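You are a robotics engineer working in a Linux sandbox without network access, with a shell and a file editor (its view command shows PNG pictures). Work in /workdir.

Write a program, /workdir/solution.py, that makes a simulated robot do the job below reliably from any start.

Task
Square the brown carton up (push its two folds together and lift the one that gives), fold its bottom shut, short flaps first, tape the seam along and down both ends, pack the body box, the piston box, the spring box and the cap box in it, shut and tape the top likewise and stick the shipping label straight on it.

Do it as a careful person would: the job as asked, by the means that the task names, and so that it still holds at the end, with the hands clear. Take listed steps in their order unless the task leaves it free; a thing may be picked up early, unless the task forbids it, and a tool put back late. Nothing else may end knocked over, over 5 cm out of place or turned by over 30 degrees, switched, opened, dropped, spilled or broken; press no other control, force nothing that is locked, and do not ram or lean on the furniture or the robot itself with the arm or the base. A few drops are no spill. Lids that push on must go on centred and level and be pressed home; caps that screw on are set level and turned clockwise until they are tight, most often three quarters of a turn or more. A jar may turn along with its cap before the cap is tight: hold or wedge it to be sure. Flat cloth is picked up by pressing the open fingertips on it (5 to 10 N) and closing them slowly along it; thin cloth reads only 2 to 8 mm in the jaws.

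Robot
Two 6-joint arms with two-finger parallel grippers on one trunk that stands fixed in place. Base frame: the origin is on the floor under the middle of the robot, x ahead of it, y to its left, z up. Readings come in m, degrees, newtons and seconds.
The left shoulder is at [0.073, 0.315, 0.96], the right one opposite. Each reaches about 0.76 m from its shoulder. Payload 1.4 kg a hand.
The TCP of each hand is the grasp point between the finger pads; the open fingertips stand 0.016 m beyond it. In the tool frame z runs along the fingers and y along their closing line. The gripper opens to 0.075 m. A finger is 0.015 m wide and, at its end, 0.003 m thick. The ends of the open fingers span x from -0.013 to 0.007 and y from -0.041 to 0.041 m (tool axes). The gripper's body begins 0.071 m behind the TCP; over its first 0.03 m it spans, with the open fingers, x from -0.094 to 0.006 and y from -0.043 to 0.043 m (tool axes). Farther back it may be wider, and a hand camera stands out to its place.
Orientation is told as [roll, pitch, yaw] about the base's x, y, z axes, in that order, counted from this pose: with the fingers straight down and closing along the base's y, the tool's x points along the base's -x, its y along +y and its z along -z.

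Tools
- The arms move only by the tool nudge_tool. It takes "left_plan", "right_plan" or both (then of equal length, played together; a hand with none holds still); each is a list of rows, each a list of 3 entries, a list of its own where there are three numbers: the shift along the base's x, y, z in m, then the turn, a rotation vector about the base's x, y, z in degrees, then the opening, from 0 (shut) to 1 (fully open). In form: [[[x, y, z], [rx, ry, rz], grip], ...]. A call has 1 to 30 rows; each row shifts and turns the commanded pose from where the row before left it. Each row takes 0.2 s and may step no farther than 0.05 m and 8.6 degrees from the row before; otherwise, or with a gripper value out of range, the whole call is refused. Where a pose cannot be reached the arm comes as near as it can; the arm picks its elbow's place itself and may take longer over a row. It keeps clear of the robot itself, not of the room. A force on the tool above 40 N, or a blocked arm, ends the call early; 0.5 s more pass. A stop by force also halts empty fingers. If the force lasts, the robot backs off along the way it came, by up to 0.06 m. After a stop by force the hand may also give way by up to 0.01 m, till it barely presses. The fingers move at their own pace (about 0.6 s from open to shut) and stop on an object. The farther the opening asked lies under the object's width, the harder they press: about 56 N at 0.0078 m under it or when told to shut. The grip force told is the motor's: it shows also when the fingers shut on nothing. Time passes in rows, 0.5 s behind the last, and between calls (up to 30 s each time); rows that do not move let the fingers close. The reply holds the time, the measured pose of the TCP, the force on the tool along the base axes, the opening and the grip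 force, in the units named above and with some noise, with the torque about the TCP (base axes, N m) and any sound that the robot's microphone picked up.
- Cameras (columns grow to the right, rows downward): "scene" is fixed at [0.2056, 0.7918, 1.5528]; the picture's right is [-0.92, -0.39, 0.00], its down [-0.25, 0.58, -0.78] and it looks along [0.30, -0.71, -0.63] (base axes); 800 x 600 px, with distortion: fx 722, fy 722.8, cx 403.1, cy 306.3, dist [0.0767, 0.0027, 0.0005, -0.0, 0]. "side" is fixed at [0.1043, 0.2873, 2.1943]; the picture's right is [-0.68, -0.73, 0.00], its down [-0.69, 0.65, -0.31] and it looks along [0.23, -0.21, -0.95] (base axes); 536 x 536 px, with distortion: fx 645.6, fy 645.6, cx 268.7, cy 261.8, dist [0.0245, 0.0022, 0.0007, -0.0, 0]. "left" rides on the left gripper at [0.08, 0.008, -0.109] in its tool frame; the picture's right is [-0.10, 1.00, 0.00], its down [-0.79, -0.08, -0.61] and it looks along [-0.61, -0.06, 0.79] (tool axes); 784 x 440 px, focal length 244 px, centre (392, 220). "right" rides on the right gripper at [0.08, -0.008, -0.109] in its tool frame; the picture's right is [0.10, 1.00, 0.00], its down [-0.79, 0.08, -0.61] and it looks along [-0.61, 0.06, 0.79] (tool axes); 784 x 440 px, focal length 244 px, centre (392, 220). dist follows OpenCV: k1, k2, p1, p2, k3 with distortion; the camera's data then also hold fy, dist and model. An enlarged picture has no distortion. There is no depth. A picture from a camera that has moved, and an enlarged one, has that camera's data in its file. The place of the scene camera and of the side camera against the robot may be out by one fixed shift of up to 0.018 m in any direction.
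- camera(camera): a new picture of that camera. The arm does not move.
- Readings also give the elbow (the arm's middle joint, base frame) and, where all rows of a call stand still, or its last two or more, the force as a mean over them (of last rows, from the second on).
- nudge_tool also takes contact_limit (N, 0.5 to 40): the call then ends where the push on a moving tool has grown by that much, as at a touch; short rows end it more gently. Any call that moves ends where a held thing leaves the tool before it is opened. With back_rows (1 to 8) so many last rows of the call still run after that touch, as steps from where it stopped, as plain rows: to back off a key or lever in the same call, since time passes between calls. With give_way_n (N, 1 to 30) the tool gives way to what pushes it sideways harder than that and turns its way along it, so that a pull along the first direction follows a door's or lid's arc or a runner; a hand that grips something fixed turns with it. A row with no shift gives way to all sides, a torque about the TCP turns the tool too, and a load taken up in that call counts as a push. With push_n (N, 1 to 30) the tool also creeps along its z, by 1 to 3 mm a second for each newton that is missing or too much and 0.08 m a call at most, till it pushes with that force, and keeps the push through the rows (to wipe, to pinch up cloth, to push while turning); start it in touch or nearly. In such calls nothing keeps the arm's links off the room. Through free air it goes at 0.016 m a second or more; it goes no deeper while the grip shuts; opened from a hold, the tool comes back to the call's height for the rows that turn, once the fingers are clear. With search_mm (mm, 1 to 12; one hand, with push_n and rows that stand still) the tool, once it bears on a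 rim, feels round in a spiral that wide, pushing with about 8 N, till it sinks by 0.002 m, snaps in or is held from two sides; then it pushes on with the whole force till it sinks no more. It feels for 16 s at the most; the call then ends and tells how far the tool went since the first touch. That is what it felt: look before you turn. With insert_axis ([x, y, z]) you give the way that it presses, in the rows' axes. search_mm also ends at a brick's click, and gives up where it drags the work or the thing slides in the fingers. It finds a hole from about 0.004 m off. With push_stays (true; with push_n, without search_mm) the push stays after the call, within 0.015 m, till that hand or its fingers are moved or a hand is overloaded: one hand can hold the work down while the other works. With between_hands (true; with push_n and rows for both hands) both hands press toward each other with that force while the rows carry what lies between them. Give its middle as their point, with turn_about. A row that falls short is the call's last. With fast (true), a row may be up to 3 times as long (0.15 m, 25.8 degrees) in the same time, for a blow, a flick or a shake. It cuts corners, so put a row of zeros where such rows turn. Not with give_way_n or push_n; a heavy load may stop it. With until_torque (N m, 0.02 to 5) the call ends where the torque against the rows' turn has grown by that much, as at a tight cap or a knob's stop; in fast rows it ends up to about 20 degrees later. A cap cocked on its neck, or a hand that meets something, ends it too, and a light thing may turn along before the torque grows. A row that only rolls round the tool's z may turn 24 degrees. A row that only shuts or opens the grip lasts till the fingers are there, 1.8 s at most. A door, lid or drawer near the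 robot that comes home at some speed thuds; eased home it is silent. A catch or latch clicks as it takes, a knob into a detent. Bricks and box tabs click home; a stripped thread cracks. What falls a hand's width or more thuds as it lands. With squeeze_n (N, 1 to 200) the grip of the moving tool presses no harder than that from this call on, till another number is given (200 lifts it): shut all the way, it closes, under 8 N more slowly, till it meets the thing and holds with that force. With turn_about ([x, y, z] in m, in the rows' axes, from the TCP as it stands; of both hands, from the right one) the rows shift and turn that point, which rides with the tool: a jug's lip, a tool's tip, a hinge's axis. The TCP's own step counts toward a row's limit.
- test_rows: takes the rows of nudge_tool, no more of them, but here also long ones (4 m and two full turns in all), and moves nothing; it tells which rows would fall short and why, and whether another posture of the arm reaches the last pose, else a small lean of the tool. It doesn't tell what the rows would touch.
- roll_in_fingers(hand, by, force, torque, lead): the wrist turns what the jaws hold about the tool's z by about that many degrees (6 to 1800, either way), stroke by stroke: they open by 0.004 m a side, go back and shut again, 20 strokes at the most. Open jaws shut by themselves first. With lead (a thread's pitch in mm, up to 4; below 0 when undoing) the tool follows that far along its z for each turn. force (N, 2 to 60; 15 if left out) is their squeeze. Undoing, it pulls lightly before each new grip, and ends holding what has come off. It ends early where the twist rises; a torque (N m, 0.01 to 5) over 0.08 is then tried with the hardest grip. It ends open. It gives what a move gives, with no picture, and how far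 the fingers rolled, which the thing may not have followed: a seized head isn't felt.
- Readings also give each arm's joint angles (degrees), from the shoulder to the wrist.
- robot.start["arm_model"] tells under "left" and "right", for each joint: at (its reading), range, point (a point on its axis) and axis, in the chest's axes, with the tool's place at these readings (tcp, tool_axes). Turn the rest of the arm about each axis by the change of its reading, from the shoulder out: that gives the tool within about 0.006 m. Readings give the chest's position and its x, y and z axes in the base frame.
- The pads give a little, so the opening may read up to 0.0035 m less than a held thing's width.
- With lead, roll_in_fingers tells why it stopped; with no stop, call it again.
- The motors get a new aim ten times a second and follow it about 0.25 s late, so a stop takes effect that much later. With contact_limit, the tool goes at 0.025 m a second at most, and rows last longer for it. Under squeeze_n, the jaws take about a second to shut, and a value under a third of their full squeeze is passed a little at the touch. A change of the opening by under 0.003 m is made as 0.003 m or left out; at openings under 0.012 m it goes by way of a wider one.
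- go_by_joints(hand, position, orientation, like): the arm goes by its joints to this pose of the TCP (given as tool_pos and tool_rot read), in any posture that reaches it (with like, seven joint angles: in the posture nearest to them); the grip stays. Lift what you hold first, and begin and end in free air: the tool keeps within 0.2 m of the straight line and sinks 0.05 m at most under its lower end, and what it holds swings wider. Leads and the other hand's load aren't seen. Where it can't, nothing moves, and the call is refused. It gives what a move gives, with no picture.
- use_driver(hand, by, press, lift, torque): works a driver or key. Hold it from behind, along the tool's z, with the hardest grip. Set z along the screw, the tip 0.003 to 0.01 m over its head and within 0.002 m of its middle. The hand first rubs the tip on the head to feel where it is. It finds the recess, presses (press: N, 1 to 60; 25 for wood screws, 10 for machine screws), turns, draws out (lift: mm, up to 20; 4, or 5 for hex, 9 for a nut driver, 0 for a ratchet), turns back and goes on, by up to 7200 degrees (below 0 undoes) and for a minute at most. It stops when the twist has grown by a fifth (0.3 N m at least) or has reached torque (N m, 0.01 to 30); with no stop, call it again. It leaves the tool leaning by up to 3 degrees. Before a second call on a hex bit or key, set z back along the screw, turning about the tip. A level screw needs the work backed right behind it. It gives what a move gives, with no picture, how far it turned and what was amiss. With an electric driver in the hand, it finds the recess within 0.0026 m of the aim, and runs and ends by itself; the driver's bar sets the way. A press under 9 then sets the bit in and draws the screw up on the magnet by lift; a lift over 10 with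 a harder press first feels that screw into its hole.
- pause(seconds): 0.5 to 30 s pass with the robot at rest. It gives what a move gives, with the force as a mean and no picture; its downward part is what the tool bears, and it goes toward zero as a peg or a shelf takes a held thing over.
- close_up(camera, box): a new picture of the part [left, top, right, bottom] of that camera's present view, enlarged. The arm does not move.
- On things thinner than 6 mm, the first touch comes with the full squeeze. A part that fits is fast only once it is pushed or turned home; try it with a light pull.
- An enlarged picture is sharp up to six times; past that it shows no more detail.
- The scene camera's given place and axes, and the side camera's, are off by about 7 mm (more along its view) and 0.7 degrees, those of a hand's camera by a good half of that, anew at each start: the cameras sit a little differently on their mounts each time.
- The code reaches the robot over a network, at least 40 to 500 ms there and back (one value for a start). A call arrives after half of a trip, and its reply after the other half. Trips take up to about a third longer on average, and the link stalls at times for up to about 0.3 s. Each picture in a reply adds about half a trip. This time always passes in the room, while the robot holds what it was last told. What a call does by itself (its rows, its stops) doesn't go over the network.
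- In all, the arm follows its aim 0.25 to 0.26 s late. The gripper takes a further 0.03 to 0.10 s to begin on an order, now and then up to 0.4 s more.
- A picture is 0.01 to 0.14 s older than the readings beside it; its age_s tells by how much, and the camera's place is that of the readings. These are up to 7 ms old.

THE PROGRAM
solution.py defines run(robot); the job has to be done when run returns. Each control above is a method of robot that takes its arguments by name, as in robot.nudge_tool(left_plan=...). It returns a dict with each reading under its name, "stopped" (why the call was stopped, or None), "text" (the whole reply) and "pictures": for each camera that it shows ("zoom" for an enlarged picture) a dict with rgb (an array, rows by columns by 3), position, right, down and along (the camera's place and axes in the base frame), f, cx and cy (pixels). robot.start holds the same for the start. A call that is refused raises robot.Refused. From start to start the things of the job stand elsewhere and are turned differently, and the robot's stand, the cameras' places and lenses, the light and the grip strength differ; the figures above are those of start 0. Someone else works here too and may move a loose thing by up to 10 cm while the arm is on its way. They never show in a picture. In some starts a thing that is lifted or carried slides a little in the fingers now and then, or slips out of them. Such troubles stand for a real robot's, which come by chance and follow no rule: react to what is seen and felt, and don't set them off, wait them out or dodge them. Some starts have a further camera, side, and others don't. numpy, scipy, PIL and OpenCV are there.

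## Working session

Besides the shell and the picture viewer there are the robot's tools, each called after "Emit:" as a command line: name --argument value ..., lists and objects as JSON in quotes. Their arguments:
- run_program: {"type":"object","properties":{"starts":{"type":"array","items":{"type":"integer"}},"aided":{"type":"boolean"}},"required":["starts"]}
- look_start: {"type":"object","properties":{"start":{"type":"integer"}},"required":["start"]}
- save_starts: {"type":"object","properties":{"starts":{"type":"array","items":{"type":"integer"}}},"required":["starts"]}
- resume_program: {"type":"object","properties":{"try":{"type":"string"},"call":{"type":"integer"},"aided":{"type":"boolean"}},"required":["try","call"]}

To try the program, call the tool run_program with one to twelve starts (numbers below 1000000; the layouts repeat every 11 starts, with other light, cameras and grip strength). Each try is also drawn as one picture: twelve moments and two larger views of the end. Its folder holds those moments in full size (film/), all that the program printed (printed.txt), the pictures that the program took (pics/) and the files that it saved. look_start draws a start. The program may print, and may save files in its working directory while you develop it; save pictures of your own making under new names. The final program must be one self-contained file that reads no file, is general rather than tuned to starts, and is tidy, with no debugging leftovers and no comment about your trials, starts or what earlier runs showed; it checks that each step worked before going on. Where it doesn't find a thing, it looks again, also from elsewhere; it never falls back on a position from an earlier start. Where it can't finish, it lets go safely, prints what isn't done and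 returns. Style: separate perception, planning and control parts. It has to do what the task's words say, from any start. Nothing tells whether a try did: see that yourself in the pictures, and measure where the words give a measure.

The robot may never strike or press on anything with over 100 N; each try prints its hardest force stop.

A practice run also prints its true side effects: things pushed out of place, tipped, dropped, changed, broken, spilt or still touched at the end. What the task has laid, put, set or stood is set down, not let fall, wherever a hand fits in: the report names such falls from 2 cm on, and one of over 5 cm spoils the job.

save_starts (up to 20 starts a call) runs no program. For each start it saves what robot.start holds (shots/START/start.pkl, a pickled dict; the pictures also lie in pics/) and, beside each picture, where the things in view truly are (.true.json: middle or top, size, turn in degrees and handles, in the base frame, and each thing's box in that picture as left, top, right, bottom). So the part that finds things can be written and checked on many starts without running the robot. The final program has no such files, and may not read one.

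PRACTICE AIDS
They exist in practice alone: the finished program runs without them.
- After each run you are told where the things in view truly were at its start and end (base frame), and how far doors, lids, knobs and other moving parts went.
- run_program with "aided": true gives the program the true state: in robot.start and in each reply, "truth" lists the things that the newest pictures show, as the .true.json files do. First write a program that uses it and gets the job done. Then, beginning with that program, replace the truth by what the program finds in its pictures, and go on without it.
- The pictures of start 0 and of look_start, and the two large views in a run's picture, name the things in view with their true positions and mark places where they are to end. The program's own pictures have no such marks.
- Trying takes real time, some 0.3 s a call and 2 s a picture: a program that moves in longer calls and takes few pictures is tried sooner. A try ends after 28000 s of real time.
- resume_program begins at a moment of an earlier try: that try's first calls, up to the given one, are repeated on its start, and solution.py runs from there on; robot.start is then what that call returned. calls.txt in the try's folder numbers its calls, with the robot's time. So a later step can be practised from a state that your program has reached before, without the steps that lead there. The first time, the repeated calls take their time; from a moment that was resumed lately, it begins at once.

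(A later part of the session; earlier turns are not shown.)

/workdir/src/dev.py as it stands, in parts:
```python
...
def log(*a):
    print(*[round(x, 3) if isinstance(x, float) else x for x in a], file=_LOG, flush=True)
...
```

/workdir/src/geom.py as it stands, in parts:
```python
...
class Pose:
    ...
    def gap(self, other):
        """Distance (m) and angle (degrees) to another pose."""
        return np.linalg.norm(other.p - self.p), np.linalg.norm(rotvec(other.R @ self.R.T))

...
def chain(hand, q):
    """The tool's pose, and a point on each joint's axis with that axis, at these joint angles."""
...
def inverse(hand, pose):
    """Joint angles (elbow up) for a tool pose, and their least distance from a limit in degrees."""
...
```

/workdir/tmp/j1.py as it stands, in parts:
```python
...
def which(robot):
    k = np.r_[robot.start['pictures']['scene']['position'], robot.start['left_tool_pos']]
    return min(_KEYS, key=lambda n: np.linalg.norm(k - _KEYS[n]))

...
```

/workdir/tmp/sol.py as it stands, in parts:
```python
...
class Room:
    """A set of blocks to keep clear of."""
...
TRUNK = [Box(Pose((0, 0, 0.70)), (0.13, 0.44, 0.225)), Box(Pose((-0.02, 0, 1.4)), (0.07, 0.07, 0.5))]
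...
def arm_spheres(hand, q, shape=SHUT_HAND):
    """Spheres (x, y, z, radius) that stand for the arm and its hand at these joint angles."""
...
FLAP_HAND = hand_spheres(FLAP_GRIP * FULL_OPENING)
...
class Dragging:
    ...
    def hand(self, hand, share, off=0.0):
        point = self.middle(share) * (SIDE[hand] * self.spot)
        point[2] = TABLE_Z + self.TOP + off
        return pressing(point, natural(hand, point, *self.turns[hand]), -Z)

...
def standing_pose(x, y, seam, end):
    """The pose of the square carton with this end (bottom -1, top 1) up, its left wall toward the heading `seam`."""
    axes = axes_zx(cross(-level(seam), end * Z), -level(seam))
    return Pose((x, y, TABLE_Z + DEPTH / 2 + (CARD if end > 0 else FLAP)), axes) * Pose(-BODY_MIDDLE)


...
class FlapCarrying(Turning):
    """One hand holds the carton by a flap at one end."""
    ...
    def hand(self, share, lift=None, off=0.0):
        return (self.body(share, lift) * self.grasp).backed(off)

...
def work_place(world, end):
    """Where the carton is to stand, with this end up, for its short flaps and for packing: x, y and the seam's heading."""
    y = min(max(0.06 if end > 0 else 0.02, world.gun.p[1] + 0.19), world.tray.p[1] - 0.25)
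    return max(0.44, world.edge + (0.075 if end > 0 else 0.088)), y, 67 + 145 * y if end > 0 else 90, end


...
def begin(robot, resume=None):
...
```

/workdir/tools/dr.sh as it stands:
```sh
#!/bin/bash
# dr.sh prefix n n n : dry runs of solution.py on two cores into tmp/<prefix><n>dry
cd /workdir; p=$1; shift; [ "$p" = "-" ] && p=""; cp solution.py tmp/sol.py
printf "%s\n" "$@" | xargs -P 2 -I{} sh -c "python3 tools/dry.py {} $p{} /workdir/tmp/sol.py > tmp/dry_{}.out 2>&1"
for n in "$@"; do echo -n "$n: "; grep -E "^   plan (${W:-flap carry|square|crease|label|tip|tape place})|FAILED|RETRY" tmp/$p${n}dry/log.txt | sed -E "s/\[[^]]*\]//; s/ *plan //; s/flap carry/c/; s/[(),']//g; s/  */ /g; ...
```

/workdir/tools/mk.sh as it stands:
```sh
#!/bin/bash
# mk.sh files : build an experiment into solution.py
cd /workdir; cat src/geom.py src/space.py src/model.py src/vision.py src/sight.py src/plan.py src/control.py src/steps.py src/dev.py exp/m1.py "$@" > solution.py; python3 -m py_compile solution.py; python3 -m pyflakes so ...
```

View /workdir/tmp/m.png

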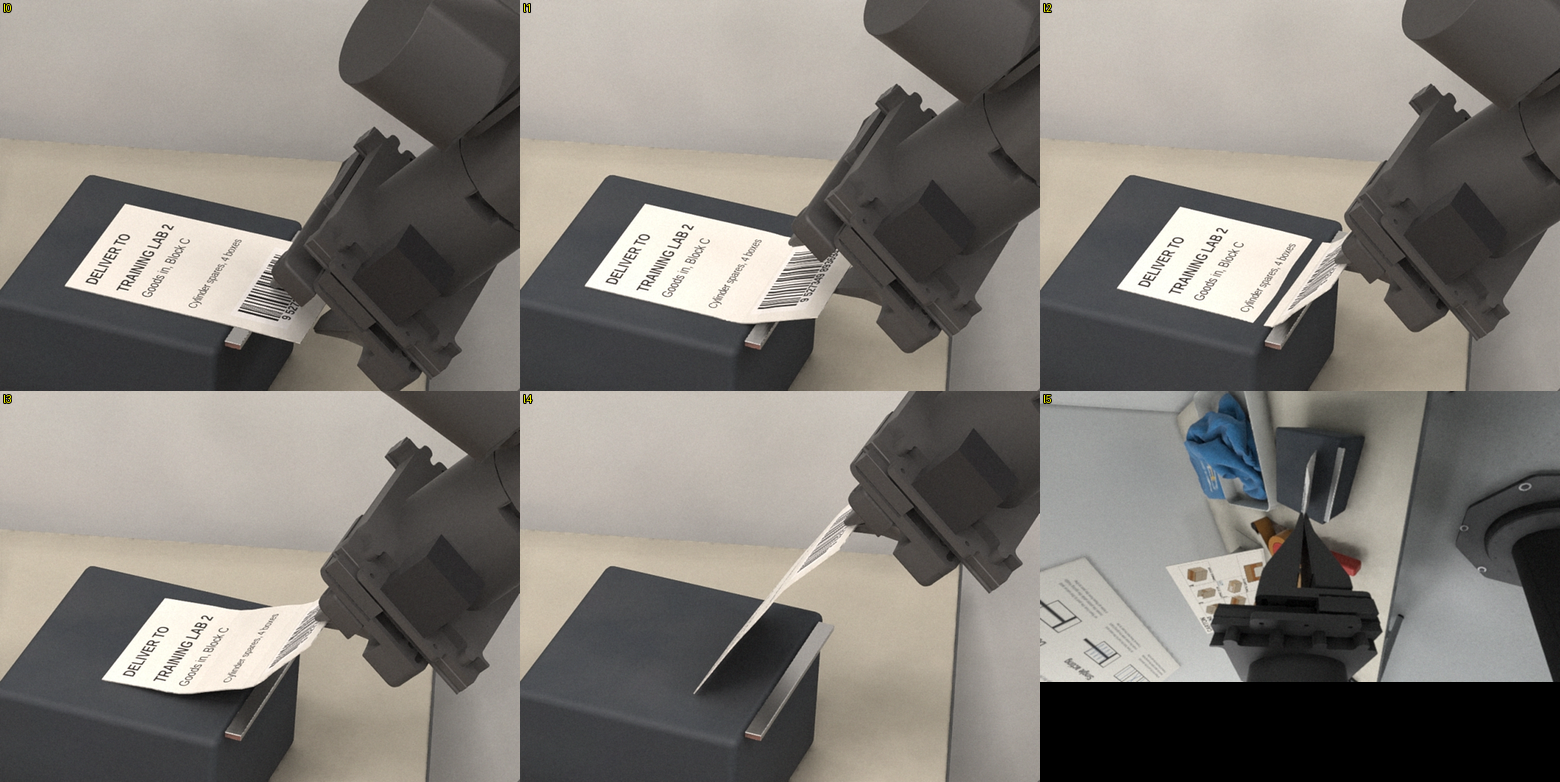

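```bash
cd /workdir && grep -h "robot's body" runs/*/log.txt | wc -l; for f in $(grep -l "robot's body" runs/*/log.txt); do echo $f $(grep -m1 -B1 "robot's body" $f | head -1 | cut -c1-130); done | tail -12; grep -n -A30 '^def chain' src/geom.py; cat > exp/d3.py <<'EOF'
def run(robot):
    n = which(robot)
    P = begin(robot, ('069_start%d' % (33 + n), 'square'))[0]
    w = P.world
    goal = standing_pose(*work_place(w, -1))
    for args in ((), (range(0, 360, 45), [(-0.03, 0.12), (-0.08, 0.08), (-30, 30)])):
        plan, mark = FlapCarrying.plan(w, goal, -1, *args)
        for pose in (plan.hand(0, 0, 0.055), plan.hand(0, 0)):
            q, m = inverse(plan.hand_name, pose)
            s = arm_spheres(plan.hand_name, q, FLAP_HAND)
            g = [Room(TRUNK).gap(s[i:i+1]) for i in range(len(s))]
            i = 7 + np.argmin(g[7:])
            log('   plan x', pose.p, q.round(), 'trunk gap', i, g[i], s[i], 'links', np.round(g[:14], 3), chain(plan.hand_name, q)[1].round(3).tolist())
EOF
tools/mk.sh exp/d3.py; tools/dr.sh g 6 2 > /dev/null; cat tmp/g6dry/log.txt tmp/g2dry/log.txt | cut -c1-420
```

```text
13
runs/018_start6/log.txt 1 r 423 -73 886 | e -1 -1 -0 / 0 0 -0 | F -3 -2 1 | w75
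runs/018_start8/log.txt kb=0 fb=0 lb=0 kt=0 ft=0 lt=0 kw=178 lw=2 | [0.453, 0.105, 0.742] -72.0 0
runs/069_start35/log.txt 160 go t329 L 300 361 1032 e -0 1 2/0 -1 -0 F 1 0 -0 w0 | R 366 90 901 e 1 1 3/-1 -0 -0 F 0 -0 1 w75
runs/069_start39/log.txt 161 go t393 L 300 361 1027 e 0 1 -3/-0 0 -0 F 0 -0 -1 w0 | R 379 129 893 e 2 4 -3/0 2 0 F 1 -2 1 w75
138:def chain(hand, q):
139-    """The tool's pose, and a point on each joint's axis with that axis, at these joint angles."""
140-    side = SIDE[hand]
141-    yaw, upper, fore, pitch = np.radians([-side * q[0], q[1], q[1] + q[2] - 90, q[1] + q[2] + q[3] - 90])
142-    out, across = vec(math.cos(yaw), math.sin(yaw), 0), vec(-math.sin(yaw), math.cos(yaw), 0)
143-
144-    def ahead(angle):
145-        return math.cos(angle) * out - math.sin(angle) * Z
146-
147-    def above(angle):
148-        return math.sin(angle) * out + math.cos(angle) * Z
149-
150-    shoulder = arm_base(hand) + 0.02 * out
151-    elbow = shoulder + UPPER_ARM * above(upper)
152-    forearm = elbow + FOREARM * ahead(fore) + FOREARM_RISE * above(fore)
153-    along, up = ahead(pitch), above(pitch)
154-    wrist = forearm + WRIST * along
155-    swing, roll = math.radians(side * (q[4] - 90)), math.radians(-side * q[5])
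156-    z = math.cos(swing) * along + math.sin(swing) * across
157-    sideways = math.cos(swing) * across - math.sin(swing) * along
158-    x = math.sin(roll) * sideways - math.cos(roll) * up
159-    y = math.cos(roll) * sideways + math.sin(roll) * up
160-    tool = Pose(wrist + HAND * z + FINGER_OFFSET * x, np.array([x, y, z]).T)
161-    points = np.array([arm_base(hand), shoulder, elbow, forearm, wrist, wrist])
162-    return tool, points, np.array([-side * Z, across, across, across, side * up, -side * z])
163-
164-
165-def forward(hand, q):
166-    return chain(hand, q)[0]
167-
168-
   plan flap carry [  0.025 -51.767   0.034   0.011  -0.009   0.034  -0.741] (0, 'right', 'back', 1) -0.218
   plan x [0.39  0.106 0.895] [ 58.  48. 130. -88.  98. -90.] trunk gap 9 0.031 [ 0.204 -0.066  0.935  0.044] links [0.026 0.062 0.096 0.086 0.088 0.091 0.094 0.066 0.041 0.031 0.036 0.056 0.075 0.076] [[0.06, -0.3, 0.96], [0.071, -0.283, 0.96], [0.173, -0.116, 1.137], [0.21, -0.056, 0.894], [0.249, 0.007, 0.895], [0.249, 0.007, 0.895]]
   plan x [0.425 0.148 0.896] [ 57.  52. 115. -78.  97. -90.] trunk gap 8 0.061 [ 0.224 -0.045  0.97   0.044] links [0.023 0.055 0.088 0.089 0.095 0.102 0.097 0.074 0.061 0.061 0.07  0.09  0.111 0.111] [[0.06, -0.3, 0.96], [0.071, -0.283, 0.96], [0.184, -0.107, 1.121], [0.244, -0.013, 0.895], [0.285, 0.049, 0.895], [0.285, 0.049, 0.895]]
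   plan flap carry [  0.028 -35.636   0.034  -0.007   0.01    0.036  -0.159  -0.03   -0.042  -7.047] (0, 'right', 'back', 1) 0.111
   plan x [0.376 0.124 0.895] [ 67.  51. 119. -81. 123. -90.] trunk gap 9 0.006 [ 0.179 -0.015  0.933  0.044] links [0.024 0.057 0.074 0.057 0.055 0.06  0.066 0.048 0.019 0.006 0.011 0.026 0.04  0.042] [[0.06, -0.3, 0.96], [0.068, -0.282, 0.96], [0.147, -0.092, 1.126], [0.185, -0.0, 0.894], [0.214, 0.068, 0.895], [0.214, 0.068, 0.895]]
   plan x [0.422 0.155 0.896] [ 63.  56. 106. -72. 119. -90.] trunk gap 9 0.043 [0.216 0.013 0.93  0.044] links [0.021 0.05  0.079 0.068 0.074 0.083 0.082 0.057 0.043 0.043 0.052 0.069 0.086 0.087] [[0.06, -0.3, 0.96], [0.069, -0.282, 0.96], [0.167, -0.087, 1.108], [0.226, 0.033, 0.894], [0.26, 0.099, 0.895], [0.26, 0.099, 0.895]]
   plan flap carry [  0.043 -37.727   0.034  -0.003  -0.002   0.024   7.737] (0, 'right', 'back', -1) -0.651
   plan x [0.367 0.085 0.898] [ 51.  44. 140. -93. 103.  91.] trunk gap 9 0.04 [ 0.212 -0.115  0.943  0.044] links [0.029 0.067 0.106 0.109 0.113 0.114 0.114 0.08  0.053 0.04  0.042 0.066 0.089 0.092] [[0.06, -0.3, 0.96], [0.073, -0.285, 0.96], [0.189, -0.143, 1.15], [0.216, -0.109, 0.902], [0.263, -0.052, 0.901], [0.263, -0.052, 0.901]]
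   plan x [0.41  0.119 0.897] [ 49.  48. 126. -83. 101.  91.] trunk gap 9 0.075 [ 0.248 -0.085  0.94   0.044] links [0.027 0.062 0.099 0.115 0.122 0.127 0.118 0.093 0.078 0.075 0.084 0.108 0.132 0.134] [[0.06, -0.3, 0.96], [0.073, -0.285, 0.96], [0.201, -0.138, 1.138], [0.258, -0.074, 0.901], [0.306, -0.018, 0.9], [0.306, -0.018, 0.9]]
   plan flap carry [  0.045 -35.899   0.034  -0.006   0.008   0.033  -0.892  -0.024  -0.045  28.514] (315, 'right', 'back', 1) -0.159
   plan x [0.365 0.089 0.898] [ 66.  46. 131. -85. 120. -89.] trunk gap 9 0.0 [ 0.17  -0.053  0.944  0.044] links [0.028 0.065 0.082 0.065 0.059 0.06  0.062 0.059 0.024 0.    0.001 0.016 0.031 0.036] [[0.06, -0.3, 0.96], [0.068, -0.282, 0.96], [0.145, -0.109, 1.145], [0.175, -0.042, 0.903], [0.205, 0.026, 0.902], [0.205, 0.026, 0.902]]
   plan x [0.41  0.121 0.897] [ 62.  50. 118. -77. 116. -89.] trunk gap 9 0.034 [ 0.206 -0.023  0.94   0.044] links [0.025 0.059 0.086 0.074 0.075 0.08  0.087 0.065 0.042 0.034 0.041 0.058 0.076 0.078] [[0.06, -0.3, 0.96], [0.069, -0.282, 0.96], [0.164, -0.104, 1.13], [0.215, -0.007, 0.902], [0.25, 0.058, 0.901], [0.25, 0.058, 0.901]]
```

```bash
cd /workdir; ls; wc -l src/*.py exp/m1.py
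```

```text
__pycache__
exp
old
pics
runs
shots
solution.py
src
start0
tmp
tools
   229 src/control.py
   135 src/dev.py
   216 src/geom.py
    10 src/keys.py
   120 src/model.py
   826 src/plan.py
   187 src/sight.py
   188 src/space.py
   834 src/steps.py
   259 src/vision.py
    70 src/world_dev.py
    46 exp/m1.py
  3120 total
```

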